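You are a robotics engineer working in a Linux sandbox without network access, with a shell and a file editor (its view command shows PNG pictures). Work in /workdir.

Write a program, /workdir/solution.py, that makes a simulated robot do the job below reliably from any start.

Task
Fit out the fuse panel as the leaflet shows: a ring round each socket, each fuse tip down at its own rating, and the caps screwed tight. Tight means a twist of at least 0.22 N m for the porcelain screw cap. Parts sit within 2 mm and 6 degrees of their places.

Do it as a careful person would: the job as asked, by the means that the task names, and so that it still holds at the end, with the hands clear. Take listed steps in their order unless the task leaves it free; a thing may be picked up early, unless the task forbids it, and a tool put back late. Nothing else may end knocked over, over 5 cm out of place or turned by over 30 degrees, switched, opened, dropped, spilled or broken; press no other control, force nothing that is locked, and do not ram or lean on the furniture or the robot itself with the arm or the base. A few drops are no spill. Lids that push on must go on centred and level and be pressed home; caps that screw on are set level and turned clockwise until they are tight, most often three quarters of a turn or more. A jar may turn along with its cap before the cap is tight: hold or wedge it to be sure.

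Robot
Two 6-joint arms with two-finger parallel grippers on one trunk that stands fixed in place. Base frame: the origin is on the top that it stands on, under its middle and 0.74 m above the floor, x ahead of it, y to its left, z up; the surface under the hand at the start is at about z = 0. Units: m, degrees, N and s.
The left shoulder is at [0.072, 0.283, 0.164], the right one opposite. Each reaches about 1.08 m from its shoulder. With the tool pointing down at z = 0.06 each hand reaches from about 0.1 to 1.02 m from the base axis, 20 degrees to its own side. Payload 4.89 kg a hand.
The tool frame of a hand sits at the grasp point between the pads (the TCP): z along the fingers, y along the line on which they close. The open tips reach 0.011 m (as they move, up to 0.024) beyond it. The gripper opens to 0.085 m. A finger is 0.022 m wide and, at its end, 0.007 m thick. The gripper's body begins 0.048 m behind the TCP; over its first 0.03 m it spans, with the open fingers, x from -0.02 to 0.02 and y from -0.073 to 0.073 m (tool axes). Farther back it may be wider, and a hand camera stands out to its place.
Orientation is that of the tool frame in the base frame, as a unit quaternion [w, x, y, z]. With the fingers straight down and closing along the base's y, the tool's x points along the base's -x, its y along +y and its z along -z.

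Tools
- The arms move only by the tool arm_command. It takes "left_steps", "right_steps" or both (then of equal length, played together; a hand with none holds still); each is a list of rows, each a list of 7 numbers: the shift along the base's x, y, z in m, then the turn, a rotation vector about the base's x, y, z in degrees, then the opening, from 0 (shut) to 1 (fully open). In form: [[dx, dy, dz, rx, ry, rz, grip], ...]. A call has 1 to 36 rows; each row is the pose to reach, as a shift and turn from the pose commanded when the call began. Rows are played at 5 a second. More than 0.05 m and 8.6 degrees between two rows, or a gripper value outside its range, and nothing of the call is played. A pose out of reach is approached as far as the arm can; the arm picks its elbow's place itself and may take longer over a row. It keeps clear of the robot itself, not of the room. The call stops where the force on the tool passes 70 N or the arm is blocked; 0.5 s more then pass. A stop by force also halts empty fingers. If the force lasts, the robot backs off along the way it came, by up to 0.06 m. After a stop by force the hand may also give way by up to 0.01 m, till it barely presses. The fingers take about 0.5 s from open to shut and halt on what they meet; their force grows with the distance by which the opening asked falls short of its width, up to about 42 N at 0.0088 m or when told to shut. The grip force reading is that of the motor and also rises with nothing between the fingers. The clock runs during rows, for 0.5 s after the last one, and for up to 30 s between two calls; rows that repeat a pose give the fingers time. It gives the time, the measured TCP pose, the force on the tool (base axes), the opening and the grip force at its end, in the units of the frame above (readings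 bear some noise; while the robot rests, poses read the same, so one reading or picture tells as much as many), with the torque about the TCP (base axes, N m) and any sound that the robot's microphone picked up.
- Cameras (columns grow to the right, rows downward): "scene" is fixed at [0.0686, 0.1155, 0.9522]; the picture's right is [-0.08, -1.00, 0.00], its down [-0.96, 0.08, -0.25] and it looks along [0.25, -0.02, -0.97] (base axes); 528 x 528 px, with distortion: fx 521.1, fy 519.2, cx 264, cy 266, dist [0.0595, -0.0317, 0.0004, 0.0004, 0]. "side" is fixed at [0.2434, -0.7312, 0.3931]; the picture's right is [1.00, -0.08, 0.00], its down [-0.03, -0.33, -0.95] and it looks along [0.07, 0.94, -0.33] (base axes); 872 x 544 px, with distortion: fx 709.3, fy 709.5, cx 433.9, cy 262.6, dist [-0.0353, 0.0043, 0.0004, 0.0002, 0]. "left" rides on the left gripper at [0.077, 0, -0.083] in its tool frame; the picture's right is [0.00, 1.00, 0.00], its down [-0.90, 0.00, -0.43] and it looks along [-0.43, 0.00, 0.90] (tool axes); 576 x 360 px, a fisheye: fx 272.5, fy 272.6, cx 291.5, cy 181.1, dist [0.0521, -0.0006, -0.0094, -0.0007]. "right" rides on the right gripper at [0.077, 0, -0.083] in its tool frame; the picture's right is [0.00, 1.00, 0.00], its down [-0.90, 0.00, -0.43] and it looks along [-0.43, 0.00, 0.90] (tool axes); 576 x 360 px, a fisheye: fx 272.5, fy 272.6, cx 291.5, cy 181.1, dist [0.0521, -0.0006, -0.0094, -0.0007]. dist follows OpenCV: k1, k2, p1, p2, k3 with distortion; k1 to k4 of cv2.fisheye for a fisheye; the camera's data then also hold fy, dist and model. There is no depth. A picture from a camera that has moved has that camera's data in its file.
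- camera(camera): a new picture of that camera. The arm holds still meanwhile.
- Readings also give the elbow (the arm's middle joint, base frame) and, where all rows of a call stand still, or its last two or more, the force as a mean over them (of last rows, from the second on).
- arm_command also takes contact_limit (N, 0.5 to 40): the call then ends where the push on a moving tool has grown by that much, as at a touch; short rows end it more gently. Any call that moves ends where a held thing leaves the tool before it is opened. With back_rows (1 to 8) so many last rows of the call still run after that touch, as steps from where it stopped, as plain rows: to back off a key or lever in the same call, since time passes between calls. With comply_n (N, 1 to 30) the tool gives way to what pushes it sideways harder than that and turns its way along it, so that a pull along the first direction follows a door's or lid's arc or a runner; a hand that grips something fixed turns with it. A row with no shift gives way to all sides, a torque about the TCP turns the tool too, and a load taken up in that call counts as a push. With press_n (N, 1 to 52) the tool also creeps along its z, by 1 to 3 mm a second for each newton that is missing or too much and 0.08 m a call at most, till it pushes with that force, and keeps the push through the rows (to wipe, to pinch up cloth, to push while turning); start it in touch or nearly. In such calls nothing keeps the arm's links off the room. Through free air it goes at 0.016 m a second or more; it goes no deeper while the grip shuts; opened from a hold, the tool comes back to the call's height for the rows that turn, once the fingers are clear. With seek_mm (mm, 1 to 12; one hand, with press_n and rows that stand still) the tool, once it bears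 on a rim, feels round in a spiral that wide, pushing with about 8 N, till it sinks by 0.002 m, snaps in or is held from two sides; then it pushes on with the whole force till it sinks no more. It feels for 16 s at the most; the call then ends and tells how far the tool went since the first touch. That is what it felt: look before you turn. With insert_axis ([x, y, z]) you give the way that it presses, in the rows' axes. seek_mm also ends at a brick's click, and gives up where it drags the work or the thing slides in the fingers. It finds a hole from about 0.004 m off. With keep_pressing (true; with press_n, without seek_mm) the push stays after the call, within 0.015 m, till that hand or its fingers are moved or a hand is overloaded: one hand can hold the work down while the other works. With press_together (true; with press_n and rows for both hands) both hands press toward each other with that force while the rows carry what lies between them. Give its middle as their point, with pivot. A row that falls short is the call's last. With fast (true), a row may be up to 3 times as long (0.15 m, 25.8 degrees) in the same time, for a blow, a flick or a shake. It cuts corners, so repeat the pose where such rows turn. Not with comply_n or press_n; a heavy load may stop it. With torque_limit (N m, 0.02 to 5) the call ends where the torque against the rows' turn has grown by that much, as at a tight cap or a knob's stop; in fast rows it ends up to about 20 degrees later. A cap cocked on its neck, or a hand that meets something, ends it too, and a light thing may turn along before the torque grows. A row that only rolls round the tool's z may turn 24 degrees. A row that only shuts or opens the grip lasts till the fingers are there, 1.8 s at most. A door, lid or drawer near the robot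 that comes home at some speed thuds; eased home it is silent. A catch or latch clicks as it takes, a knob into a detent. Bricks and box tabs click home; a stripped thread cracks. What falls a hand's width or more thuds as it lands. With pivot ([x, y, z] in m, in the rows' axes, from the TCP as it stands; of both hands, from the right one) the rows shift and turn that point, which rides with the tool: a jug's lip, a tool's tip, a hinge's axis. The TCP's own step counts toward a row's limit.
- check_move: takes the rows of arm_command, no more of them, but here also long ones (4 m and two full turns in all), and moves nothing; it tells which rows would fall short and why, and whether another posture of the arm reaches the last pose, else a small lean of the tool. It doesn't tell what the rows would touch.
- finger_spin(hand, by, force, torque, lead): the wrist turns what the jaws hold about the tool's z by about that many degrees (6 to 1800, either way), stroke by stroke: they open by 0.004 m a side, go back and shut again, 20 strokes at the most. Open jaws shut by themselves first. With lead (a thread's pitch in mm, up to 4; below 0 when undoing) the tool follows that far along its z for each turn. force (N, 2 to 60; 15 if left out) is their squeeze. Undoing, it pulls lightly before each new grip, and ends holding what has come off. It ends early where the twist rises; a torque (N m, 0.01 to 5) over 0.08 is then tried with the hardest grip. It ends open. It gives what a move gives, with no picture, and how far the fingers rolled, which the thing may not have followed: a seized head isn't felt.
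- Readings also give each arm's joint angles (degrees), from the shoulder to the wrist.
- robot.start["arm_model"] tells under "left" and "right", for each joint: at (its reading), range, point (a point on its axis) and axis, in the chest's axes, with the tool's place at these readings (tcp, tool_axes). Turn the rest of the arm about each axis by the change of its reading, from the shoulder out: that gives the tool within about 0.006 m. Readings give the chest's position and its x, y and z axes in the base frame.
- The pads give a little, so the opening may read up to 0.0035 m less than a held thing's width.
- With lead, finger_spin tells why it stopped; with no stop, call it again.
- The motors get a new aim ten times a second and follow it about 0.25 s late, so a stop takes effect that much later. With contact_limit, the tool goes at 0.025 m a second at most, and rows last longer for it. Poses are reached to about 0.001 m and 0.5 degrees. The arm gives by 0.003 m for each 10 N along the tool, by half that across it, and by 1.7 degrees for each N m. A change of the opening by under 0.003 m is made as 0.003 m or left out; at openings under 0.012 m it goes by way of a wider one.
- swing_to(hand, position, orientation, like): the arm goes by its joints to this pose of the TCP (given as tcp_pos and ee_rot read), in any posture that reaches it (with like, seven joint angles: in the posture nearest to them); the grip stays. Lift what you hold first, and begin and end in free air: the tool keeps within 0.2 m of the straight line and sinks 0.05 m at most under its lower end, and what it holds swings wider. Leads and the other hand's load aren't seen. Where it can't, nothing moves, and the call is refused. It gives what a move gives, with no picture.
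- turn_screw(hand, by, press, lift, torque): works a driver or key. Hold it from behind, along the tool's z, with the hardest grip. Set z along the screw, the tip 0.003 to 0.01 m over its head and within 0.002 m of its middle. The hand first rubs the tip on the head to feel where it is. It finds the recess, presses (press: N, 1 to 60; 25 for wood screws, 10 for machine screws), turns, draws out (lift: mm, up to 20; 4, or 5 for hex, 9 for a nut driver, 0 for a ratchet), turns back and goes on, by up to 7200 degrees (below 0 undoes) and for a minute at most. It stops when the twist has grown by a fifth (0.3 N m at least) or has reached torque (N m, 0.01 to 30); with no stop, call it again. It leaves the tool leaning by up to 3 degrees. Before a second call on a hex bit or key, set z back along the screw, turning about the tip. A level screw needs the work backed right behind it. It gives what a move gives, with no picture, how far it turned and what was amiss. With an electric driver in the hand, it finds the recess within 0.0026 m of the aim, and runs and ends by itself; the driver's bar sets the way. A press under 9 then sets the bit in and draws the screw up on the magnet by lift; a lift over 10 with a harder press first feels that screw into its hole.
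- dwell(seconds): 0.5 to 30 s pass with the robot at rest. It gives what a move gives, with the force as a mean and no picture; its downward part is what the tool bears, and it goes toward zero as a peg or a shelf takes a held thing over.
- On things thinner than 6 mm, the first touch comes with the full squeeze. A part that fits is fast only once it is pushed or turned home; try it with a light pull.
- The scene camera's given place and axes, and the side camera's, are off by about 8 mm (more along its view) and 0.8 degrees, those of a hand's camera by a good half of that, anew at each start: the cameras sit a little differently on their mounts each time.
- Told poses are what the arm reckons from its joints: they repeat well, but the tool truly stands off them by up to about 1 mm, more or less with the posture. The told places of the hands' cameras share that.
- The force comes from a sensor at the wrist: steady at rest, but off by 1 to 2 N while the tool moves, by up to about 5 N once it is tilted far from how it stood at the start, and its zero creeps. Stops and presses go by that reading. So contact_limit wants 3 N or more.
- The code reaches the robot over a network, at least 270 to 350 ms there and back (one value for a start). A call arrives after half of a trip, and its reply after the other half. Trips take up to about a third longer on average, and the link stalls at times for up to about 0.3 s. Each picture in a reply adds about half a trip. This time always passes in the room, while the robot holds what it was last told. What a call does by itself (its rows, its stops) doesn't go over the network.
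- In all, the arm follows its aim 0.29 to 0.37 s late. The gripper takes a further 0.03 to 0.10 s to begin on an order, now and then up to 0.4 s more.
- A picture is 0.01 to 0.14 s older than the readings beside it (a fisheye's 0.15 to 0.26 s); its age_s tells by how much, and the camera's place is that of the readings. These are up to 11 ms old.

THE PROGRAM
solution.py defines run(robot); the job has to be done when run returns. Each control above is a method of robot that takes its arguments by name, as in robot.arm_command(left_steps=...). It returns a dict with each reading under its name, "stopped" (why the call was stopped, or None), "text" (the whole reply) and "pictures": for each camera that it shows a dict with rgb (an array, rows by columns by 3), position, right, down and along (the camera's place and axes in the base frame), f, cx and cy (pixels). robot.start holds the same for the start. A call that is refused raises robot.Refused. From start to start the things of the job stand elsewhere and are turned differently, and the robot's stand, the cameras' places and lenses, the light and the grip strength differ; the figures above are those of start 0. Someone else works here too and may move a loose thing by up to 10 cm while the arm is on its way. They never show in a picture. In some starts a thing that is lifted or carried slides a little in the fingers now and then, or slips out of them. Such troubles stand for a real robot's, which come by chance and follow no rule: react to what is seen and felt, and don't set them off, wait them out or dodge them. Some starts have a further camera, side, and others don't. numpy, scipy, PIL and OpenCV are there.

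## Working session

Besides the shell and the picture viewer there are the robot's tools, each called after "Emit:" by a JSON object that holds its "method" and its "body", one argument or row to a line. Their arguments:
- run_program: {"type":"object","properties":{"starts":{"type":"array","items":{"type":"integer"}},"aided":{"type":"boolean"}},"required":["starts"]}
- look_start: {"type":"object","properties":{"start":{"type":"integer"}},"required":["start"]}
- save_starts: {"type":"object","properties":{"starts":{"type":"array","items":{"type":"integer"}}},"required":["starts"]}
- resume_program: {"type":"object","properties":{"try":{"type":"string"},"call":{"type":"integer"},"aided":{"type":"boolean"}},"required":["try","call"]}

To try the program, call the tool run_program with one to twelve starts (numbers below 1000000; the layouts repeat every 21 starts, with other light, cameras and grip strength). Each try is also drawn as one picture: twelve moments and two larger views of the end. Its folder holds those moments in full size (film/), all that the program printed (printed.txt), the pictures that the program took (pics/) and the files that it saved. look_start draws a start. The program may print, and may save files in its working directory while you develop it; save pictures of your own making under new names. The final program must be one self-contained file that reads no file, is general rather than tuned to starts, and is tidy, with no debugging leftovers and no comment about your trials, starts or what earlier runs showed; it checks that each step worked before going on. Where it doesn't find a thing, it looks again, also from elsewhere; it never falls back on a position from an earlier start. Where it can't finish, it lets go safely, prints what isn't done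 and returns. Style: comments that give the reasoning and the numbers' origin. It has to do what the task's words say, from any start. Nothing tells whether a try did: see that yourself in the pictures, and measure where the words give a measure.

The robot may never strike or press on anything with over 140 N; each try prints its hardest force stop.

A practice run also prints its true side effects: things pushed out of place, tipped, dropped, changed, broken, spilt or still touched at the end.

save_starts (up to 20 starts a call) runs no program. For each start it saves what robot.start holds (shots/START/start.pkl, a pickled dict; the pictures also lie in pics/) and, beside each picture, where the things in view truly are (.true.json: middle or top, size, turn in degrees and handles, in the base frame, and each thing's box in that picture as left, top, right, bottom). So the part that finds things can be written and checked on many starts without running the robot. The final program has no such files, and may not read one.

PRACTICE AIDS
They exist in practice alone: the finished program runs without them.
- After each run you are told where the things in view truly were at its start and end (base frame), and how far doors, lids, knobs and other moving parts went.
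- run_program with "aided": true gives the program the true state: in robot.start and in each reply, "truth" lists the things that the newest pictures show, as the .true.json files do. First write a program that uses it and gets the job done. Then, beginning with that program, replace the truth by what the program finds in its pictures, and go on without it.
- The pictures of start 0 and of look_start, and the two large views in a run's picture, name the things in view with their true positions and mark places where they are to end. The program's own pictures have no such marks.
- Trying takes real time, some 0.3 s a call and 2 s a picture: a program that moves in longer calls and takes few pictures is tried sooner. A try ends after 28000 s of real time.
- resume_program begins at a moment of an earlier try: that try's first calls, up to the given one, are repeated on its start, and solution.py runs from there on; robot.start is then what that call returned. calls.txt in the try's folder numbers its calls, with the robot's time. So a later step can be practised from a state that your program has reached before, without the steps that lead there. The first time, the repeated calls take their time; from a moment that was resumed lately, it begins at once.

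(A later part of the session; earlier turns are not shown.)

```bash
cd /workdir && ls . dev && wc -l dev/p*.py && cat dev/p1_vision.py
```

```text
.:
__pycache__
dev
pics
runs
shots
solution.py
start0
view

dev:
build.sh
cal.pkl
cal.py
cam0.py
collect.py
cons.py
draw.py
ds.py
lib0.py
mkheld.py
p1_vision.py
p2_hand.py
p3_job.py
parts.py
see.py
sheet.py
t_vis.py
wrap.py
  508 dev/p1_vision.py
  140 dev/p2_hand.py
  324 dev/p3_job.py
   55 dev/parts.py
 1027 total
"""Fit out the fuse panel in the leaflet's order: three rings, three fuses, three caps.

All finding is done with the hand cameras. One arm works at a time while the other is
folded away: an arm can't reach down close to its own base, so parts are fetched by the
arm of the far side. Lengths are in m. Angles of the hand are in degrees, those inside
the picture fits in radians.
"""
import copy
from dataclasses import dataclass

import cv2
import numpy as np
from scipy.spatial.transform import Rotation

UP = np.array([0., 0., 1.])
DOWN = np.diag([-1., 1., -1.])  # the tool's axes with the fingers down, closing along y

# The panel as measured in close pictures, in its own frame: x along the row of sockets,
# the labels on the -y side, z from the bench up.
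PLATE, PLATE_Z, PLATE_FOOT = np.array([.125, .060]), .009, .0035  # half size, upper and lower edge
SOCKET_X = np.array([-.078, 0., .078])
LABEL, LABEL_Y, LABEL_Z = np.array([.023, .008]), -.0498, .010
BLOCK_Z = .032                     # top of the porcelain block, on which the ring rests
SLEEVE_R, SLEEVE_Z = .0158, .054   # the threaded brass sleeve
TRAY_FLOOR, TRAY_RIM = .004, .011
RATINGS = {'red': '10 A', 'blue': '20 A', 'yellow': '25 A'}  # same colour on label and fuse


@dataclass(frozen=True)
class Kind:
    name: str
    radius: float
    height: float
    opening: float  # 6 to 9 mm of room on either side of the part
    tips: float     # how far the fingertips reach beyond the TCP when they hold it
    depth: float    # how far down the part's side the fingertips go
    seat: float     # height of the part's top once it is set in its socket


RING = Kind('ring', .024, .020, .060, .0216, .014, .052)
FUSE = Kind('fuse', .0107, .050, .040, .0245, .018, .066)
CAP = Kind('cap', .0174, .042, .050, .0234, .024, .093)
CAP_HOME, PITCH = .084, .003  # a cap's top comes down three turns of its thread


@dataclass(eq=False)
class Part:
    kind: Kind
    top: np.ndarray     # middle of its top face
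    colour: str = None  # of a fuse
    by_tray: bool = False


class Trouble(Exception):
    """A step went wrong; it may be worth another try."""


# ------------------------------------------------------------------ pictures

def turn(rotvec):
    return Rotation.from_rotvec(rotvec).as_matrix()


def apart(a, b):
    return float(np.hypot(a[0] - b[0], a[1] - b[1]))


def picture_axes(picture):
    u, _, v = np.linalg.svd(np.array([picture[k] for k in ('right', 'down', 'along')], float).T)
    return u @ v


class View:
    """A hand camera's picture and the pose that it was taken from.

    The camera's place is worked out from the TCP, so that it is rigid with the fingers;
    its told place wanders by a millimetre against them with the arm's posture. `nominal`
    is the camera's told pose in the tool frame, `mount` the shift and turn from that.
    """

    def __init__(self, picture, tcp, gap, nominal, mount):
        self.rgb = cv2.GaussianBlur(picture['rgb'].astype(np.float32), (0, 0), .6)
        self.f = np.array([picture['f'], picture.get('fy', picture['f'])])
        self.c = np.array([picture['cx'], picture['cy']])
        self.bend = [*picture['dist'][3::-1], 1]
        self.tcp, self.gap = tcp, gap
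        self.told_axes = picture_axes(picture)
        self.tool = self.told_axes @ nominal[1].T
        self.told_place = tcp + self.tool @ nominal[0]
        self.set_mount(mount)

    def set_mount(self, mount):
        self.mount = np.array(mount)
        self.place = self.told_place + self.told_axes @ mount[:3]
        self.axes = self.told_axes @ turn(mount[3:])

    def in_hand(self):
        """The same view in the hand's frame: from the TCP, with z up when the fingers point down."""
        view, frame = copy.copy(self), self.tool @ DOWN
        view.told_place, view.told_axes = (self.told_place - self.tcp) @ frame, frame.T @ self.told_axes
        view.tcp, view.tool = np.zeros(3), DOWN
        view.set_mount(self.mount)
        return view

    def project(self, points):
        q = (points - self.place) @ self.axes
        r = np.hypot(q[..., 0], q[..., 1]) + 1e-12
        angle = np.arctan2(r, q[..., 2])
        bent = angle * np.polyval(self.bend, np.minimum(angle, 1.3) ** 2)
        return q[..., :2] * (bent / r)[..., None] * self.f + self.c

    def sees(self, points):
        """Which points lie within the fisheye's circle and aren't hidden by the gripper."""
        uv = self.project(points)
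        seen = (uv > 3).all(-1) & (uv < np.array(self.rgb.shape[1::-1]) - 4).all(-1)
        seen &= np.linalg.norm((uv - self.c) / self.f, axis=-1) < 1.08
        eye = (self.place - self.tcp) @ self.tool
        ray = (points - self.place) @ self.tool
        for face in (.013, -.013):  # the fingers' front and back; they thicken toward the body
            share = (face - eye[0]) / np.minimum(ray[..., 0], -1e-9)
            hit = eye + ray * share[..., None]
            out, z = np.abs(hit[..., 1]) - self.gap / 2, hit[..., 2]
            finger = (z < .027) & (out > -.002) & (out < .012 + 1.2 * np.maximum(0, .005 - z))
            seen &= ~((share < 1) & (finger | (z < -.035)))
        return seen

    def slant(self, points):
        """Degrees between the line of sight and the vertical."""
        ray = points - self.place
        return np.degrees(np.arctan2(np.hypot(ray[..., 0], ray[..., 1]), -ray[..., 2]))

    def colours(self, points):
        """The colours at those of the points that are in sight."""
        return sample(self.rgb, self.project(points)[None])[0][self.sees(points)]

    def from_above(self, z, step):
        """The picture redrawn on the level plane at z: colours, where they count, and the points."""
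        height = self.place[2] - z
        middle = self.place + .3 * height * self.axes[:, 2]
        span = np.arange(-1.3 * height, 1.3 * height, step)
        x, y = np.meshgrid(middle[0] + span, middle[1] + span)
        points = np.stack([x, y, np.full_like(x, z)], -1)
        return sample(self.rgb, self.project(points)), self.sees(points), points


def sample(image, uv):
    uv = uv.astype(np.float32)
    return cv2.remap(image, uv[..., 0], uv[..., 1], cv2.INTER_LINEAR, borderMode=cv2.BORDER_REPLICATE)


def chroma(rgb):
    """Under 0.2 on porcelain, steel and the plate, 0.3 to 0.8 on wood, trays, brass and labels."""
    return (rgb.max(-1) - rgb.min(-1)) / (rgb.max(-1) + 12)


def paleness(rgb):
    """High only where it is bright and colourless; a logarithm, so exposure drops out of differences."""
    return .3 * np.log(np.maximum(2 * rgb.min(-1) - rgb.max(-1), 0) + 40)


def is_blue(rgb):
    return (rgb[..., 2] > 1.25 * rgb[..., 0]) & (rgb[..., 2] > rgb[..., 1])


def colour_name(colours):
    """Red, blue or yellow, going by the more vivid half of the colours (the rest may be lettering)."""
    if len(colours) == 0:
        return None
    r, g, b = np.median(colours[np.argsort(-chroma(colours))[:len(colours) // 2 + 1]], 0)
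    return 'blue' if b > max(r, g) else 'red' if g - b < .35 * (r - b) else 'yellow'


# ------------------------------------------------------------------ fitting outlines

def circle(r, z, n=48, middle=(0, 0)):
    """Points of an edge, and their outward directions."""
    a = np.arange(n) * 2 * np.pi / n
    out = np.stack([np.cos(a), np.sin(a), np.zeros(n)], -1)
    return out * r + [*middle, z], out


def arc(r, z, side, width=.45):
    """The piece of a circle on the camera's side of the hand (side 1) or on the far one (-1)."""
    points, out = circle(r, z, 64)
    keep = -side * out[:, 0] > width
    return points[keep], out[keep]


def box(half, z, step, middle=(0, 0)):
    points, outs = [], []
    for axis in (0, 1):
        along = np.linspace(-1, 1, int(2 * half[1 - axis] / step)) * (half[1 - axis] - step * .7)
        for side in (-1, 1):
            out = np.zeros((len(along), 3))
            out[:, axis] = side
            points.append(out * half[axis] + [*middle, z] + np.outer(along, np.eye(3)[1 - axis]))
            outs.append(out)
    return np.vstack(points), np.vstack(outs)


def hole(edge):
    return edge[0], -edge[1]


def silhouette(edge, foot, eye):
    """Where an upright wall faces the eye, its outline is its foot and not its top."""
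    points, out = edge[0].copy(), edge[1]
    points[((eye - points) * out).sum(1) > 0, 2] = foot
    return points, out


def outline(*edges):
    """Rows of point, outward direction, sign of the step in the picture going out, and group."""
    return np.vstack([np.column_stack([*edge, np.tile([sign, group], (len(edge[0]), 1))])
                      for edge, sign, group in edges])


def panel_outline(eye, sleeves):
    edges = [(silhouette(box(PLATE, PLATE_Z, .006), PLATE_FOOT, eye), 1, 0)]
    for x in SOCKET_X:
        edges.append((box(LABEL, LABEL_Z, .003, (x, LABEL_Y)), -1, 1))
        if sleeves:
            edges.append((silhouette(circle(SLEEVE_R, SLEEVE_Z, 32, (x, 0)), BLOCK_Z, eye), -1, 2))
    rows = outline(*edges)
    # Leave out what the sockets hide: each is a stack of boxes (height, half sizes).
    points, hidden = rows[:, :3], np.zeros(len(rows), bool)
    for z, hx, hy in ((.018, .014, .041), (.020, .026, .026), (.032, .026, .026), (.053, .023, .023)):
        q = points + (eye - points) * ((z - points[:, 2]) / (eye[2] - points[:, 2]))[:, None]
        hidden |= (np.abs(q[:, :1] - SOCKET_X).min(1) < hx) & (np.abs(q[:, 1]) < hy)
    return rows[~hidden | (rows[:, 7] == 2)]


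# Edges of each part, from the middle of its top, as measured in close pictures: the ring's
# top face, the fuse's coloured disc, the cap's brass bezel round its window.
TOP_EDGES = {
    RING: outline((circle(.0240, -.0008), -1, 0), (hole(circle(.0163, -.0002)), -1, 0)),
    FUSE: outline((circle(.0053, 0, 32), -1, 0)),
    CAP: outline((hole(circle(.0086, 0, 32)), -1, 0)),
}
# In the hand, lower edges show how a part leans: the ring's silhouette, the fuse's band.
HELD_EDGES = {
    RING: outline((arc(.0240, -.018, 1), 0, 0), (hole(arc(.0165, -.0005, 1)), 0, 0),
                  (hole(arc(.0165, -.0182, -1, .75)), 0, 0), (arc(.0233, -.0006, -1), 0, 0)),
    FUSE: outline((circle(.0053, 0, 32), -1, 0), (hole(arc(.0106, -.0069, 1)), -1, 0),
                  (arc(.0106, -.0240, 1), -1, 0)),
    CAP: outline((circle(.0068, -.0011, 32), 0, 0), (arc(.0156, -.0004, 1), 0, 0),
                 (arc(.0156, -.0004, -1), 0, 0), (arc(.0165, -.0288, 1, .6), 0, 0)),
}


def find_edges(channel, uv, normal, sign, reach):
    """For each point: how many pixels along its normal the steepest step lies, and whether there is one."""
    steps = np.arange(-reach - 1, reach + 1.01, .25)
    line = uv[:, None] + normal[:, None] * steps[:, None]
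    along = (normal[:, ::-1] * [1, -1])[:, None]
    profile = sum(sample(channel, line + k * along) for k in (-1, 0, 1)) / 3
    slope = profile[:, 8:] - profile[:, :-8]
    # A picture with all three colours stands for edges that may step either way.
    slope = 2 * np.linalg.norm(slope, axis=2) if slope.ndim == 3 else slope * sign[:, None]
    best, peak = slope.argmax(1), slope.max(1)
    near = np.abs(np.arange(slope.shape[1]) - best[:, None]) <= 5
    weight = np.maximum(slope - .7 * peak[:, None], 0) * near + 1e-12
    found = (peak > .03) & (best > 0) & (best < slope.shape[1] - 1)
    return (weight * steps[4:-4]).sum(1) / weight.sum(1), found


def align(views, channels, edges, pose, leeway, reaches, mount_leeway=(0,) * 6):
    """Lay an outline onto the edges in the pictures by robust least squares.

    `edges(eye)` gives the outline for an eye in the thing's frame. `pose` (place and rotation
    vector) and the camera's mount move within their leeway. Blur makes bright or vivid things
    look larger, so each group of edges may also swell by about 0.7 px. The search narrows
    through `reaches` (px). Returns the pose and the share of the outline that sits on an edge:
    that of the edges facing x or of those facing y, whichever is less, as both have to fit.
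    """
    start = np.concatenate([pose, views[0].mount, np.zeros(3)])
    leeway = np.concatenate([leeway, mount_leeway, np.full(3, .7)])
    free = np.flatnonzero(leeway)
    x = start.copy()

    def pixels(x, view, points):
        view.set_mount(x[6:12])
        return view.project(points @ turn(x[3:6]).T + x[:3])

    share = 0.
    for reach in reaches:
        rates, misses, facing, total = [], [], [], np.zeros(2)
        for view, channel in zip(views, channels):
            view.set_mount(x[6:12])
            rows = edges((view.place - x[:3]) @ turn(x[3:6]))
            rows = rows[view.sees(rows[:, :3] @ turn(x[3:6]).T + x[:3])]
            if len(rows) < 12:
                continue
            points, out, group = rows[:, :3], rows[:, 3:6], 12 + rows[:, 7].astype(int)
            uv = pixels(x, view, points)
            normal = (pixels(x, view, points + 1e-4 * np.cross(UP, out)) - uv)[:, ::-1] * [1, -1]
            normal *= np.sign(((pixels(x, view, points + 1e-4 * out) - uv) * normal).sum(1))[:, None]
            normal /= np.linalg.norm(normal, axis=1, keepdims=True) + 1e-12
            miss, found = find_edges(channel, uv + normal * x[group, None], normal, rows[:, 6], reach)
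            rate = np.zeros((len(rows), len(x)))
            rate[np.arange(len(rows)), group] = 1
            for k in free[free < 12]:
                rate[:, k] = ((pixels(x + 1e-5 * np.eye(len(x))[k], view, points) - uv) * normal).sum(1) / 1e-5
            rates.append(rate[found][:, free])
            misses.append(miss[found])
            facing.append(out[found, :2] ** 2)
            total += (out[:, :2] ** 2).sum(0)
        if total.min() < 2:
            share = 0.
            break
        rate, miss, step = np.vstack(rates), np.concatenate(misses), np.zeros(len(free))
        for scale in np.geomspace(reach, max(.4, reach / 6), 6):
            weight = 1 / (1 + ((rate @ step - miss) / scale) ** 2) ** 2
            step = np.linalg.solve(rate.T @ (rate * weight[:, None]) + np.diag(leeway[free] ** -2.),
                                   rate.T @ (weight * miss) - (x - start)[free] / leeway[free] ** 2)
        x[free] += step
        share = (np.vstack(facing)[np.abs(rate @ step - miss) < .7].sum(0) / total).min()
    for view in views:
        view.set_mount(x[6:12])
    return x[:6], share


# ------------------------------------------------------------------ the panel

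class Panel:
    def __init__(self, pose):
        self.pose = pose
        self.yaw = np.degrees(pose[5])

    def point(self, local):
        return np.asarray(local) @ turn(self.pose[3:]).T + self.pose[:3]

    def socket(self, index, z=0.):
        return self.point([SOCKET_X[index], 0, z])

    def label(self, index, views):
        spots = self.point(box(LABEL * .7, LABEL_Z, .002, (SOCKET_X[index], LABEL_Y))[0])
        return colour_name(np.vstack([view.colours(spots) for view in views]))

    def hides(self, view, point):
        """Whether the line of sight to a point runs through a socket or what stands in it."""
        return any(apart(point + (view.place - point) * (z - point[2]) / (view.place[2] - point[2]),
                         self.socket(i)) < .022
                   for i in range(3) for z in (SLEEVE_Z, FUSE.seat, CAP_HOME, CAP.seat))

    def channel(self, view):
        """Chroma with the plate's own grey as white point, which takes out the colour cast."""
        grey = view.colours(self.point(box(PLATE - [.009, .007], PLATE_Z, .005)[0]))
        grey = np.median(grey[np.argsort(chroma(grey))[:len(grey) // 2]], 0) + 1 if len(grey) > 10 else np.ones(3)
        return chroma(view.rgb * (grey.mean() / grey).astype(np.float32))

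    def fitted(self, views, reaches, sleeves=False, mount_leeway=(0,) * 6):
        """The panel as the views show it, starting from this one, or None."""
        pose, share = align(views, [self.channel(view) for view in views],
                            lambda eye: panel_outline(eye, sleeves), self.pose,
                            [.02, .02, 0, 0, 0, .1], reaches, mount_leeway)
        return Panel(pose) if share > .42 else None  # a true fit has 0.5 to 0.9


def spot_panel(view):
    """Rough place of the panel: a grey border with colour all round it and three labels in it."""
    step = .0025
    rgb, seen, points = view.from_above(PLATE_Z, step)
    vivid = ((np.clip(cv2.GaussianBlur(chroma(rgb), (0, 0), .7), .1, .45) - .28) * seen).astype(np.float32)
    x, y = np.meshgrid(*[np.arange(-60, 61) * step] * 2)
    best, pose = .1, None  # a panel in full view scores about 0.23
    for yaw in np.radians(np.arange(0, 360, 3)):
        u, v = x * np.cos(yaw) + y * np.sin(yaw), y * np.cos(yaw) - x * np.sin(yaw)
        beyond = np.maximum(np.abs(u) - PLATE[0], np.abs(v) - PLATE[1])
        label = (np.abs(u[..., None] - SOCKET_X).min(-1) < LABEL[0]) & (np.abs(v - LABEL_Y) < LABEL[1])
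        border, bench = (-.02 < beyond) & (beyond < 0) & ~label, (0 < beyond) & (beyond < .012)
        pattern = .4 * label / label.sum() + .6 * bench / bench.sum() - border / border.sum()
        score = cv2.filter2D(vivid, -1, pattern.astype(np.float32), borderType=cv2.BORDER_CONSTANT)
        at = np.unravel_index(score.argmax(), score.shape)
        if score[at] > best:
            best, pose = score[at], np.array([*points[at][:2], 0, 0, 0, yaw])
    return None if pose is None else Panel(pose)


# ------------------------------------------------------------------ the parts

def likeness(kind, rgb, step):
    """How much each spot of a picture from above looks like the middle of such a part's top."""
    def around(image, r):
        return np.stack([cv2.warpAffine(image, np.float32([[1, 0, dx], [0, 1, dy]]), image.shape[::-1],
                                        borderMode=cv2.BORDER_REPLICATE)
                         for dx, dy, _ in circle(r / step, 0, 12)[0]])

    def all_round(contrast, count):  # the weakest of the twelve directions count
        return np.sort(contrast, 0)[:count].mean(0)

    if kind is FUSE:  # a coloured disc in a steel rim
        vivid = chroma(rgb)
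        return all_round(around(vivid, .0025) - around(vivid, .008), 4)
    pale = paleness(rgb)
    if kind is RING:  # a pale band, with less pale inside and outside
        top = around(pale, .020)
        return 2 * np.minimum(all_round(top - around(pale, .0135), 6), all_round(top - around(pale, .0275), 6))
    top, window = around(pale, .012), np.minimum(around(pale, .004), around(pale, .0078))
    return 1.5 * np.minimum(all_round(top - window, 4), 2 * all_round(top - around(pale, .021), 6))


def fit_top(view, kind, top, reaches=(4, 2.5, 2), height_leeway=0):
    """The middle of an upright part's top near the given one, or None."""
    channel = chroma(view.rgb) if kind is FUSE else paleness(view.rgb)
    pose, share = align([view], [channel], lambda eye: TOP_EDGES[kind], [*top, 0, 0, 0],
                        [.005, .005, height_leeway, 0, 0, 0], reaches)
    return pose[:3] if share > (.5 if kind is RING else .7) else None


def face_colours(view, top, r):
    return view.colours(top + np.vstack([circle(r, 0, 12)[0], circle(r / 2, 0, 6)[0]]))


def examine(view, kind, top):
    """The part at a likely spot, or None if it is something else, such as a drawing in the leaflet."""
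    floor = [top[0], top[1], 0]
    close = view.colours(circle(kind.radius + .008, TRAY_FLOOR)[0] + floor)
    wide = view.colours(circle(.043, TRAY_FLOOR)[0] + floor)
    if len(close) < 16 or np.mean(chroma(close) > .2) < .45:
        return None  # neither bench nor tray round it
    on_tray = is_blue(close).sum() > .6 * (chroma(close) > .2).sum()
    if kind is FUSE and not on_tray:
        return None  # a fuse stands only in a collar of its tray
    z = kind.height + TRAY_FLOOR * on_tray
    top = fit_top(view, kind, top + (view.place - top) * (z - top[2]) / (view.place[2] - top[2]))
    face = () if top is None else face_colours(view, top, .003)
    if len(face) == 0:
        return None
    vivid = np.median(chroma(face)) > .35
    if (kind is FUSE and not vivid) or (kind is CAP and vivid):
        return None
    return Part(kind, top, colour_name(face) if kind is FUSE else None, on_tray or is_blue(wide).sum() > 1)


def find_parts(view, panel):
    """The loose parts that stand upright in a view."""
    step, parts = .0015, []
    for kind in (RING, FUSE, CAP):
        rgb, seen, points = view.from_above(kind.height + TRAY_FLOOR, step)
        score = likeness(kind, rgb, step) * (seen & (view.slant(points) < 50))
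        # True parts score 0.3 to 0.5, by the factors in likeness().
        for top in points[(score > .18) & (score == cv2.dilate(score, np.ones((15, 15))))]:
            part = None if panel.hides(view, top) else examine(view, kind, top)
            if part and all(apart(part.top, other.top) > .015 for other in parts):
                parts.append(part)
    return parts


def find_held(view, kind, grasp):
    """Where a held part is: its top (x, y, z) in the hand's frame and its lean about y; or None.

    Depth and lean are measured to about 1 mm and 2 degrees, the place across the line of
    sight to 0.3 mm. So what was measured at the grasp stands unless the picture is clearly
    against it. If the part isn't near there, all ways that it can slide on the pads are tried.
    """
    view, rows = view.in_hand(), HELD_EDGES[kind]
    channel = chroma(view.rgb) if kind is FUSE else .3 * np.log(view.rgb + 20)

    def fit(guess):
        pose, share = align([view], [channel], lambda eye: rows, [*guess[:3], 0, np.radians(guess[3]), 0],
                            [.003, .0005, .003, 0, .1, 0], (3, 2, 2))
        return share, np.array([pose[0], 0, pose[2], np.degrees(pose[4])])

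    def unmoved(pose):
        sight = (grasp[:3] - view.place) / np.linalg.norm(grasp[:3] - view.place)
        shift = pose[:3] - grasp[:3]
        return (np.linalg.norm(np.cross(shift, sight)) < .001 and abs(shift @ sight) < .003
                and abs(pose[3] - grasp[3]) < (5 if kind is CAP else 3))

    share, pose = fit(grasp)
    if share > .55 and unmoved(pose):
        return grasp
    shifts = np.array([[x, 0, z] for x in np.arange(-.015, .0151, .0006) for z in np.arange(-.014, .0081, .002)])
    guesses = []
    for lean in grasp[3] + np.arange(-36, 37, 3):
        tilt = turn([0, np.radians(lean), 0]).T
        outer, inner = (sample(channel, view.project((rows[:, :3] + k * rows[:, 3:6]) @ tilt + grasp[:3]
                                                     + shifts[:, None])) for k in (.0005, -.0005))
        step = (outer - inner) * rows[:, 6] if kind is FUSE else 2 * np.linalg.norm(outer - inner, axis=2)
        score = np.minimum(step, .15).mean(1)
        guesses.append((score.max(), [*(grasp[:3] + shifts[score.argmax()]), lean]))
    fits = [(share, pose)] + [fit(guess) for _, guess in sorted(guesses, reverse=True)[:5]]
    share, pose = max(fits, key=lambda f: f[0])
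    if share < .5:
        return None
    return grasp if unmoved(pose) else pose


def ring_is_seated(view, socket):
    """A seated ring hides the sleeve's near wall, yet leaves the brass inside it in sight."""
    out = circle(1, 0, 36)[0]
    near = out[out @ (view.place - socket) > .65 * apart(view.place, socket)]
    wall, inside, top = (view.colours(socket + spots + z * UP) for spots, z in
                         ((near * .0155, .040), (near * -.0135, .049), (out * .0205, RING.seat)))
    return (min(len(wall), len(inside), len(top)) > 3 and np.median(chroma(wall)) < .33
            and np.median(chroma(inside)) > .38 and np.mean(chroma(top) < .33) > .8)


def is_seated(view, kind, top, colour=None):
    """Whether a fuse's or cap's top is at the given place.

    The camera looks at it from about 35 degrees, so one that sits too high shows off centre too.
    """
    seen = fit_top(view, kind, top, (6, 3, 2))
    if seen is None or apart(seen, top) > .002:
        return False
    return colour is None or colour_name(face_colours(view, seen, .003)) == colour
```

```bash
cd /workdir && cat dev/p2_hand.py dev/wrap.py dev/build.sh
```

```text
# ------------------------------------------------------------------ an arm

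FULL_OPENING = .085
# Joint angles that lead from a ready pose over the bench to one high up beside the robot.
FOLDING = ([-5, -15, 0, 90, 75, 90, 0], [-60, -10, 0, 65, 55, 90, 0],
           [-100, -5, 0, 50, 45, 90, 0], [-145, 0, 0, 45, 45, 90, 0])


def hand_frame(yaw, pitch):
    return Rotation.from_euler('ZY', [yaw, pitch], degrees=True).as_matrix()


def plain(values):
    return np.asarray(values, float).tolist()


class Hand:
    """One arm. A pose is x, y, z, yaw, pitch; yaw runs on past 180 as the wrist does."""

    def __init__(self, robot, side):
        self.robot, self.side = robot, side
        self.sign = 1 if side == 'left' else -1
        self.model, self.chest = robot.start['arm_model'][side], np.array(robot.start['chest position'])
        self.base = np.array(self.model['point'][0]) + self.chest  # on the first joint's axis
        self.folded, self.nominal, self.mount = False, None, None
        self.read(robot.start)
        self.opening = min(self.gap, FULL_OPENING)

    def read(self, reply, aim=None):
        """Take over a reply's readings.

        Rows count from the commanded pose, which is hit only to about half a millimetre each
        time. So that pose is tracked here and only eased toward the readings; a stop resets it.
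        """
        get = lambda name: reply[f'{self.side}_{name}']
        w, x, y, z = get('ee_rot')
        self.pos, self.tool = np.array(get('tcp_pos')), Rotation.from_quat([x, y, z, w]).as_matrix()
        self.force, self.moment, self.gap = np.array(get('ft_force')), np.array(get('moment')), get('finger_gap')
        self.stopped, self.text = reply['stopped'], reply['text']
        if aim is None or self.stopped or np.linalg.norm(aim[0] - self.pos) > .002:
            aim = self.pos, self.tool
        self.aim = aim[0] + .3 * (self.pos - aim[0])
        self.aim_tool = turn(.3 * Rotation.from_matrix(self.tool @ aim[1].T).as_rotvec()) @ aim[1]
        frame, joints = self.aim_tool @ DOWN, get('joint angles')
        rough = self.sign * (joints[6] - joints[0])
        self.yaw = rough + (np.degrees(np.arctan2(-frame[0, 1], frame[1, 1])) - rough + 180) % 360 - 180
        self.pitch = np.degrees(np.arctan2(-frame[2, 0], frame[2, 2]))

    def here(self, z=None):
        return np.array([*self.aim[:2], self.aim[2] if z is None else z, self.yaw, self.pitch])

    def heading(self, point):
        """The yaw at which the wrist is in the middle of its range; it stands 0.134 off the arm's plane."""
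        dx, dy = point[0] - self.base[0], point[1] - self.base[1]
        return np.degrees(np.arctan2(dy, dx) + self.sign * np.arcsin(.134 / max(.134, np.hypot(dx, dy))))

    def path(self, poses, step, angle):
        path, a = [], self.here()
        for b in np.array(poses, float):
            count = int(max(1, np.ceil(np.linalg.norm((b - a)[:3]) / step),
                            np.ceil(np.linalg.norm((b - a)[3:]) / angle)))
            path += [a + (b - a) * k / count for k in range(1, count + 1)]
            a = b
        return path

    def rows(self, path):
        rows, before = [], np.zeros(3)
        for pose in path:
            rotvec = Rotation.from_matrix(hand_frame(*pose[3:]) @ DOWN @ self.aim_tool.T).as_rotvec(degrees=True)
            if np.linalg.norm(rotvec) > 90:  # of the two ways round, keep to the one begun
                rotvec = min(rotvec, rotvec * (1 - 360 / np.linalg.norm(rotvec)),
                             key=lambda v: np.linalg.norm(v - before))
            rows.append([*(pose[:3] - self.aim), *rotvec, self.opening / FULL_OPENING])
            before = rotvec
        return rows

    def play(self, rows, **options):
        aim = self.aim + rows[-1][:3], turn(np.radians(rows[-1][3:6])) @ self.aim_tool
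        reply = self.robot.arm_command(**{self.side + '_steps': plain(rows)}, **options)
        self.read(reply, None if 'press_n' in options else aim)

    def reaches(self, *poses):
        rows = self.rows(self.path(poses, .3, 60))
        return 'every row' in self.robot.check_move(**{self.side + '_steps': plain(rows)})['text']

    def go(self, *poses, opening=None):
        """Move through free air, in rows a little under the allowed 0.05 m and 8.6 degrees."""
        self.opening = self.opening if opening is None else opening
        path = self.path(poses, .04, 7.5)
        path.append(path[-1])  # a still row, so that the arm has settled for the next picture
        for k in range(0, len(path), 36):
            self.play(self.rows(path[k:k + 36]))
            if self.stopped:
                raise Trouble(f'the {self.side} arm was stopped: {self.stopped}')
        if np.linalg.norm(self.pos - path[-1][:3]) > .004:
            raise Trouble(f'the {self.side} arm fell short of its aim')

    def feel(self, pose, force=4):
        """Move gently until a touch; the force reading wanders by 2 N on the move."""
        self.play(self.rows(self.path([pose], .005, 3))[:36], contact_limit=force)

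    def jaws(self, opening):
        self.opening = opening
        self.play([[0] * 6 + [opening / FULL_OPENING]])

    def holds(self, kind):
        return self.opening == 0 and -.005 < self.gap - 2 * kind.radius < .003

    def swing(self, joints):
        """Go to these joint angles; the arm's model gives the tool's pose there."""
        place, tool = np.array(self.model['tcp']), np.array(self.model['tool_axes']).T
        for k in reversed(range(len(joints))):
            rotation = turn(np.array(self.model['axis'][k]) * np.radians(joints[k] - self.model['at'][k]))
            place = self.model['point'][k] + rotation @ (place - self.model['point'][k])
            tool = rotation @ tool
        x, y, z, w = Rotation.from_matrix(tool).as_quat()
        self.read(self.robot.swing_to(hand=self.side, position=plain(place + self.chest),
                                      orientation=plain([w, x, y, z]), like=plain(joints)))
        if self.stopped:
            raise Trouble(f'the {self.side} arm was stopped: {self.stopped}')

    def fold(self):
        if not self.folded:
            self.go(self.here(max(self.aim[2], .3)))
            for joints in FOLDING:
                self.swing(joints)
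            self.folded = True

    def unfold(self):
        for joints in FOLDING[-2::-1] if self.folded else FOLDING[:1]:
            self.swing(joints)
        self.folded = False

    def look(self):
        picture = self.robot.camera(camera=self.side)['pictures'][self.side]
        if self.nominal is None:
            self.nominal = (picture['position'] - self.pos) @ self.tool, self.tool.T @ picture_axes(picture)
        return View(picture, self.pos, self.gap, self.nominal, np.zeros(6) if self.mount is None else self.mount)


# ---- development wrapper
import pickle as _pk, time as _tm, builtins as _b, traceback as _tb, inspect as _in
_LOG=[]
def note(*a):
    with open('notes.txt','a') as f: _b.print(*a,file=f)
class _Spy:
    def __init__(s,r): s.r=r; s.start=r.start; s.Refused=r.Refused; s.n=0; s.t=0
    def __getattr__(s,name):
        def call(**kw):
            who='>'.join([f.function for f in _in.stack(0)[1:7] if f.function not in('call','play','run','_run','work','<module>')][::-1][-3:])
            try: r=getattr(s.r,name)(**kw)
            except s.r.Refused as e: note('REFUSED',name,who,e); raise
            s.n+=1
            if name=='camera': _LOG.append(dict(n=s.n,who=who,pic=r['pictures'][kw['camera']],side=kw['camera'],last=s.last,truth=r.get('truth'))); note(s.n,'camera',who)
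            elif name=='check_move':
                if 'every row' not in r['text']: note(s.n,'check',who,r['text'][:230].replace('\n',' '))
            else:
                h=kw.get('hand') or ('left' if 'left_steps' in kw else 'right'); s.last={k:v for k,v in r.items() if k not in('pictures','truth')}
                y=Rotation.from_quat(np.roll(r[h+'_ee_rot'],-1)).as_matrix()[:,1]
                opt={k:v for k,v in kw.items() if not k.endswith('steps') and k not in('position','orientation','like','hand')}
                extra={k:v for k,v in r.items() if not k.startswith(('left','right','chest','time','stopped','text','truth','pictures'))}
                note(s.n,'t%.0f'%r['time'],h[0],who,np.round(np.array(r[h+'_tcp_pos'])*1000,1),'yaw %.0f'%np.degrees(np.arctan2(-y[0],y[1])),'gap %.1f'%(r[h+'_finger_gap']*1000),'F',r[h+'_ft_force'],'Mz',r[h+'_moment'][2],opt or '',(r['stopped'] or '')[:60],extra or '',
                     ('| '+' '.join(l for l in r['text'].split('\n') if not l.startswith(('left_','right_','chest','time')))[:400]) if name=='finger_spin' or 'seek_mm' in kw else '')
            return r
        return call
_run=run
def run(robot):
    try: (globals().get('experiment') or _run)(_Spy(robot))
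    except Exception: note(_tb.format_exc()); _b.print(_tb.format_exc()[-600:])
    finally: _pk.dump(_LOG,open('log.pkl','wb'))
#!/bin/bash
# build.sh [dev [extra.py]]
cd /workdir; cat dev/p1_vision.py dev/p2_hand.py dev/p3_job.py > solution.py
if [ "$1" = dev ]; then cat dev/wrap.py $2 >> solution.py; fi
python -m py_compile solution.py
```

```bash
cd /workdir && cat dev/p3_job.py
```

```text
# ------------------------------------------------------------------ the job

CARRY_Z = .145   # at this height of the TCP a held part clears a cap on the panel
SURVEY_Z = .24   # from here a picture takes in about half a metre of bench
# Where to look from: first over the middle of the bench before the robot, then round about.
LOOKOUTS = ((.26, 0), (.26, .2), (.26, -.2), (.36, .12), (.36, -.12), (.2, .1), (.2, -.1),
            (.36, .3), (.36, -.3), (.24, .3), (.24, -.3))
BASE_ROOM = .34  # an arm works freely down on the bench from this far from its base on
TIGHT = .22      # N m, as the task asks


def named(kind, colour):
    return f'{RATINGS[colour]} fuse' if kind is FUSE else kind.name


class Job:
    def __init__(self, robot):
        self.robot = robot
        self.hands = Hand(robot, 'right'), Hand(robot, 'left')
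        self.hand = self.panel = self.labels = None
        self.parts = []     # the loose parts as last seen
        self.taken = None   # kind of the part in the hand, and the pose that it was taken in
        self.done = set()

    # ---- looking

    def other_hand(self):
        return self.hands[1] if self.hand is self.hands[0] else self.hands[0]

    def use(self, hand):
        """Work on with this hand; the other one makes way first."""
        self.hand = hand
        self.other_hand().fold()
        hand.unfold()
        if hand.mount is None:
            self.calibrate()

    def lookouts(self, first=None):
        """Pictures from one lookout after another, those nearest to `first` first."""
        hand = self.hand
        for xy in LOOKOUTS if first is None else sorted(LOOKOUTS, key=lambda xy: apart(xy, first)):
            # The hand turns outward at the sides, which keeps its camera over the bench.
            above, pose = hand.here(max(hand.aim[2], CARRY_Z)), [*xy, SURVEY_Z, 150 * xy[1], 0]
            if hand.reaches(above, pose):
                hand.go(above, pose, opening=None if self.taken else FULL_OPENING)
                yield hand.look()

    def calibrate(self):
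        """Find the panel, and from it how the hand's camera really sits (up to 1 cm and a degree off).

        Three close pictures with the wrist rolled 110 degrees between them give the roll axis,
        the one from the lookout gives the camera's height.
        """
        hand = self.hand
        for view in self.lookouts():
            rough = spot_panel(view)
            rough = rough and rough.fitted([view], (12, 8, 5, 3, 2), mount_leeway=(0, 0, .006, .01, .01, 0))
            if rough is None:
                continue
            view.set_mount(np.zeros(6))
            views, middle = [view], rough.socket(1)
            for roll, z in ((110, .135), (0, .12), (-110, .135)):
                pose = [*middle[:2], z, hand.heading(middle) + hand.sign * roll, 0]
                if hand.reaches(pose):
                    hand.go(pose)
                    views.append(hand.look())
            panel = rough.fitted(views, (20, 14, 9, 6, 4, 3, 3), sleeves=not self.done,
                                 mount_leeway=(.003, .003, .006, .006, .006, .006))
            if len(views) < 3 or panel is None:
                continue
            singly = [panel.fitted([view], (3, 2)) for view in views]
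            labels = [panel.label(i, views) for i in range(3)]
            if all(p and apart(p.pose, panel.pose) < .0015 for p in singly) and set(labels) == set(RATINGS):
                hand.mount, self.panel, self.labels = view.mount, panel, labels
                self.note(view)
                return
        raise Trouble('the panel was not found')

    def refit_panel(self, view):
        """Update the panel's place from a close picture. False if it isn't there any more."""
        panel = self.panel.fitted([view], (7, 4, 3, 2))
        if panel is None or any(panel.label(i, [view]) not in (None, self.labels[i]) for i in range(3)):
            return False
        self.panel = panel
        return True

    def refind_panel(self):
        for view in self.lookouts(self.panel.pose):
            panel = spot_panel(view)
            panel = panel and panel.fitted([view], (8, 5, 3, 2))
            if panel:
                self.panel = panel
                return
        raise Trouble('the panel was not found again')

    def note(self, view):
        """Bring the list of loose parts up to date for what a picture covers; returns those in it."""
        seen = find_parts(view, self.panel)
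        self.parts = seen + [part for part in self.parts
                             if all(apart(part.top, new.top) > .02 for new in seen)
                             and not (view.slant(part.top) < 38
                                      and view.sees(part.top + circle(part.kind.radius, 0)[0]).all())]
        return seen

    def choose(self, kind, colour):
        """The wanted part that is nearest to the robot; if none is known, the bench is searched."""
        wanted = lambda: [part for part in self.parts if part.kind is kind and part.colour == colour]
        if not wanted():
            for view in self.lookouts(self.hand.aim):
                self.note(view)
                if wanted():
                    break
            else:
                raise Trouble(f'no {named(kind, colour)} was found standing on the bench')
        return min(wanted(), key=lambda part: part.top[0])

    # ---- taking a part

    def room(self, part, pose):
        """Least distance from the open fingers at a pose to other parts and to the panel's sockets."""
        things = [(other.top, other.kind.radius + .004 * (other.kind is FUSE))  # a fuse has its collar
                  for other in self.parts if apart(other.top, part.top) > .015]
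        things += [(self.panel.socket(i, SLEEVE_Z), .036) for i in range(3)]
        room, tips = 1., pose[2] - part.kind.tips
        for top, radius in things:
            if top[2] > tips - .002:
                x, y, _ = np.abs((top - part.top) @ hand_frame(pose[3], 0))
                # A finger is 22 mm wide and 7 mm thick at its tip, and thickens by 0.4 mm a mm upward.
                back = part.kind.opening / 2 + .007 + .4 * max(0, top[2] - tips)
                room = min(room, np.hypot(max(0, x - .011), max(0, y - back, part.kind.radius - y)) - radius)
        return room

    def grasp_pose(self, part, failed):
        """The reachable grasp with room for the fingers and the least turning, unlike the failed ones."""
        hand, kind = self.hand, part.kind
        tips = part.top[2] - kind.depth
        if part.by_tray or apart(part.top, self.panel.pose) < .18:
            tips = max(tips, TRAY_RIM + .0015)  # stay above the tray's rim and the panel's plate
        to_base = self.other_hand().base - part.top
        cramped = np.hypot(*to_base[:2]) < .2

        def cost(pose):
            cost = 50 * max(0, .008 - self.room(part, pose)) + abs(pose[3] - hand.yaw) / 2000 + abs(pose[4]) / 30
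            cost += sum(np.exp(-((pose[3] - yaw + 90) % 180 - 90) ** 2 / 900)
                        for top, yaw in failed if apart(top, part.top) < .015) / 2
            # The camera belongs on the side away from the leaflet, or from the other arm's base.
            facing = np.degrees(np.arctan2(to_base[1], to_base[0])) if cramped else 0
            return cost + (1 - np.cos(np.radians(pose[3] - facing))) * (.3 if cramped else .08)

        poses = [np.array([*part.top[:2], tips + kind.tips, yaw, pitch])
                 for yaw in np.arange(-270, 271, 10) if abs(yaw - hand.heading(part.top)) < 155
                 for pitch in ((0, -6, -12) if cramped else (0,))]
        for pose in sorted(poses, key=cost)[:30]:
            if hand.reaches(hand.here(max(hand.aim[2], .125)), [*pose[:2], CARRY_Z, *pose[3:]], pose):
                return pose
        raise Trouble(f'the {named(kind, part.colour)} is out of reach')

    def pick(self, kind, colour):
        """Take such a part and lift it. Returns how it sits in the hand, as find_held() does."""
        failed = []
        for _ in range(10):
            part = self.choose(kind, colour)
            if apart(part.top, self.hand.base) < BASE_ROOM:
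                self.use(self.other_hand())
            hand = self.hand
            pose = self.grasp_pose(part, failed)
            hand.go(hand.here(max(hand.aim[2], .125)), [*pose[:2], .125, *pose[3:]],
                    pose + [0, 0, .06, 0, 0], opening=kind.opening)

            # Look again from close by: the part or a neighbour may have been moved.
            room, earlier = self.room(part, pose), part
            part = next((p for p in self.note(hand.look()) if p.kind is kind and p.colour == colour
                         and apart(p.top, earlier.top) < .008), None)
            if part is None:
                failed.append((earlier.top, pose[3]))
                continue
            if (self.room(part, pose) < min(room - .003, .004) or part.by_tray > earlier.by_tray
                    or abs(part.top[2] - earlier.top[2]) > .002):
                continue
            pose[:2] = part.top[:2]
            grasp = self.take(kind, part.top, pose)
            if grasp is not None:
                self.parts.remove(part)
                return grasp
            failed.append((part.top, pose[3]))
        raise Trouble(f'the {named(kind, colour)} could not be taken')

    def take(self, kind, top, pose):
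        """Come down round a part, grip and lift it. If anything is amiss, leave it and return None."""
        hand = self.hand
        hand.go(pose + [0, 0, kind.depth + .012, 0, 0], opening=kind.opening)
        hand.feel(pose, 5)
        if not hand.stopped:
            view = hand.look()
            frame = view.tool @ DOWN
            # The pads will bring the part to the middle between them.
            grasp = np.array([*((top - view.tcp) @ frame * [1, 0, 1]), np.degrees(np.arcsin(frame[2, 0]))])
            seen = find_held(view, kind, grasp)
            if seen is not None and np.linalg.norm(seen[:3] - grasp[:3]) < .004:
                hand.jaws(0)
                if hand.holds(kind):
                    self.taken = kind, pose
                    hand.go(hand.here(CARRY_Z))
                    return grasp
                hand.jaws(kind.opening)
        hand.go(hand.here(pose[2] + .06))
        return None

    def let_go(self, kind):
        self.hand.jaws(kind.opening - .003)
        self.taken = None
        self.hand.go(self.hand.here(.128))

    def recover(self):
        """After a trouble: set a part that is still held back where it was taken, and lift the hand clear."""
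        hand = self.hand
        if self.taken and hand.gap > .01:
            kind, pose = self.taken
            hand.go(hand.here(CARRY_Z), [*pose[:2], CARRY_Z, *pose[3:]])
            hand.feel(pose - [0, 0, .002, 0, 0])
            self.let_go(kind)
        self.taken = None
        hand.go(hand.here(max(hand.aim[2], CARRY_Z)), opening=max(hand.opening, .04))

    # ---- fitting a part

    def pose_over(self, index, grasp, yaw, top_z):
        """The hand's pose that holds a part upright over a socket, with its top at this height."""
        return np.array([*(self.panel.socket(index, top_z) - hand_frame(yaw, -grasp[3]) @ grasp[:3]), yaw, -grasp[3]])

    def bring(self, kind, index, grasp):
        """Hover over a socket until one picture shows both the panel and the held part where expected."""
        hand = self.hand
        for attempt in range(6):
            # With the hand along the panel, the camera has the most of it in sight.
            # A glint or glare is left behind by turning.
            yaws = [self.panel.yaw + 35 * (attempt // 2) + turned for turned in range(-540, 541, 30)]
            yaws = [yaw for yaw in yaws if abs(yaw - hand.heading(self.panel.socket(index))) < 110]
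            yaws.sort(key=lambda yaw: abs(yaw - hand.yaw) / 400
                      + abs(np.sin(np.radians(yaw - self.panel.yaw - 35 * (attempt // 2)))))
            for yaw in yaws:
                seat = self.pose_over(index, grasp, yaw, kind.seat)
                over = [*seat[:2], CARRY_Z, *seat[3:]]
                if hand.reaches(over, seat):
                    break
            else:
                raise Trouble('the socket is out of reach')
            hand.go(over)
            if not hand.holds(kind):
                raise Trouble(f'the {kind.name} has slipped out of the fingers')
            view = hand.look()
            seen = find_held(view, kind, grasp)
            if not self.refit_panel(view):
                self.refind_panel()
            elif seen is not None:
                grasp, before = seen, seat
                seat = self.pose_over(index, grasp, yaw, kind.seat)
                if apart(seat, before) < .004 and abs(seat[4] - before[4]) < 3:
                    return grasp, seat
        raise Trouble(f'the {kind.name} could not be lined up with its socket')

    def insert(self, kind, index, grasp):
        """Set the held part in its socket and let go. Returns the hand's pose in which it did so."""
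        hand = self.hand
        for _ in range(3):
            grasp, seat = self.bring(kind, index, grasp)
            entry = seat[2] + SLEEVE_Z - (kind.seat - kind.height)  # where the part's foot meets the sleeve
            hand.go([*seat[:2], entry + .012, *seat[3:]])
            # The fingers don't fit into the sleeve: a fuse is let go for its last few millimetres.
            lowest = max(seat[2] - .003, SLEEVE_Z + kind.tips + .0015) if kind is FUSE else seat[2] - .003
            hand.feel([*seat[:2], lowest, *seat[3:]])
            slack = {RING: .004, FUSE: lowest - seat[2] + .004, CAP: .0015}[kind]
            if hand.holds(kind) and seat[2] + slack < hand.pos[2] < entry + .003:
                hand.play(hand.rows([hand.here()] * 2), press_n=6, seek_mm=3)
            if not hand.holds(kind):
                raise Trouble(f'the {kind.name} has slipped out of the fingers')
            if hand.pos[2] < seat[2] + slack + .002 * (kind is CAP):
                return hand.here()
            hand.go(hand.here(CARRY_Z))
        raise Trouble(f'the {kind.name} does not go into its socket')

    def seated(self, kind, index, top_z=None):
        """Look whether the part is in its socket; a second and third time from other sides."""
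        hand = self.hand
        for attempt in range(3):
            socket = self.panel.socket(index)
            if attempt:
                yaw = hand.heading(socket) + (50 if hand.yaw < hand.heading(socket) else -50)
                hand.go([*socket[:2], .128, yaw, 0])
            view = hand.look()
            if not self.refit_panel(view):
                self.refind_panel()
            elif (ring_is_seated(view, self.panel.socket(index)) if kind is RING else
                  is_seated(view, kind, self.panel.socket(index, top_z or kind.seat),
                            self.labels[index] if kind is FUSE else None)):
                return True
        return False

    def screw(self, index):
        hand = self.hand
        hand.read(self.robot.finger_spin(hand=hand.side, by=1500, force=20, torque=.35, lead=PITCH * 1000))

    def fit(self, kind, index):
        colour = self.labels[index] if kind is FUSE else None
        pose = self.insert(kind, index, self.pick(kind, colour))
        if kind is CAP:
            self.screw(index)
        self.let_go(kind)
        if not self.seated(kind, index, CAP_HOME if kind is CAP else None):
            raise Trouble(f'the {named(kind, colour)} is not seen in its socket')

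    def work(self):
        self.use(self.hands[0])
        for kind in (RING, FUSE, CAP):
            for index in range(3):
                self.fit(kind, index)
                self.done.add((kind, index))
        self.hand.go(self.hand.here(SURVEY_Z))


def run(robot):
    Job(robot).work()
```

```bash
cd /workdir && dev/build.sh dev && ls runs | tail -5 && sed -n '/def screw/,/^def /p' dev/collect.py | head -70
```

```text
011_start54
011_start56
011_start58
011_start59
011_start60
    def screw(s,i):
        h=s.h; z0=h.pos[2]; tot=0
        for stroke in range(7):
            S=s.sock(i); lo=h.heading(S)-160; y0=h.yaw
            n=int((h.yaw-lo)/20); fast=min(n,int((1020-tot)/20))
            if fast>0: h.cmd([[0,0,0,0,0,-20*j,0] for j in range(1,fast+1)],press_n=5,torque_limit=.2)
            hit=h.stopped
            while not hit and h.yaw-lo>10:
                n=min(36,int((h.yaw-lo)/4)); h.cmd([[0,0,0,0,0,-4*j,0] for j in range(1,n+1)],press_n=4,torque_limit=.12); hit=h.stopped
            tot+=y0-h.yaw; print('   stroke',round(tot),round((z0-h.pos[2])*1000,1),h.F,h.M,bool(hit))
            if hit:
                out=[]
                for k in range(14):
                    h.cmd([[0,0,0,0,0,-1.5,0]]+[[0,0,0,0,0,-3,0]]*3); out.append(float(h.M[2]))
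                    if h.M[2]>.4: break
                print('   tight',out,round((z0-h.pos[2])*1000,1))
                if h.M[2]>.3: return
            back=h.heading(S)+160-h.yaw; n=int(np.ceil(back/23)); d=[*(S-h.pos[:2]),0]
            h.cmd([[0,0,0,0,0,0,.55]]+[[0,0,0,0,0,back*j/n,.55] for j in range(1,n+1)]+[[0,0,0,0,0,back,0]])
    def run(s):
        s.L.park(); s.begin(s.R)
        rings=sorted(named(s.T0,'porcelain ring'),key=lambda t:t['centre'][0])
        for i,t in enumerate(rings):
            if s.bring('porcelain ring',t,.017,.060,90,.125,i,.042): s.leave('porcelain ring',.058)
        for i,n in enumerate(NAMES):
            if s.bring(n,named(s.T0,n)[0],.030,.040,90,.145,i,.048): s.leave(n,.034)
        s.R.go([.33,-.1,.3,0]); s.R.park(); s.L.unpark(); s.begin(s.L)
        for i,t in enumerate(named(s.T0,'porcelain screw cap')):
            if s.bring('porcelain screw cap',t,.02,.05,90,.145,i,.072,155): h=s.h; h.cmd([[0,0,0,0,0,-20*j,0] for j in range(1,7)],press_n=5,torque_limit=.2); s.leave('porcelain screw cap',.047)
def run(robot):
```

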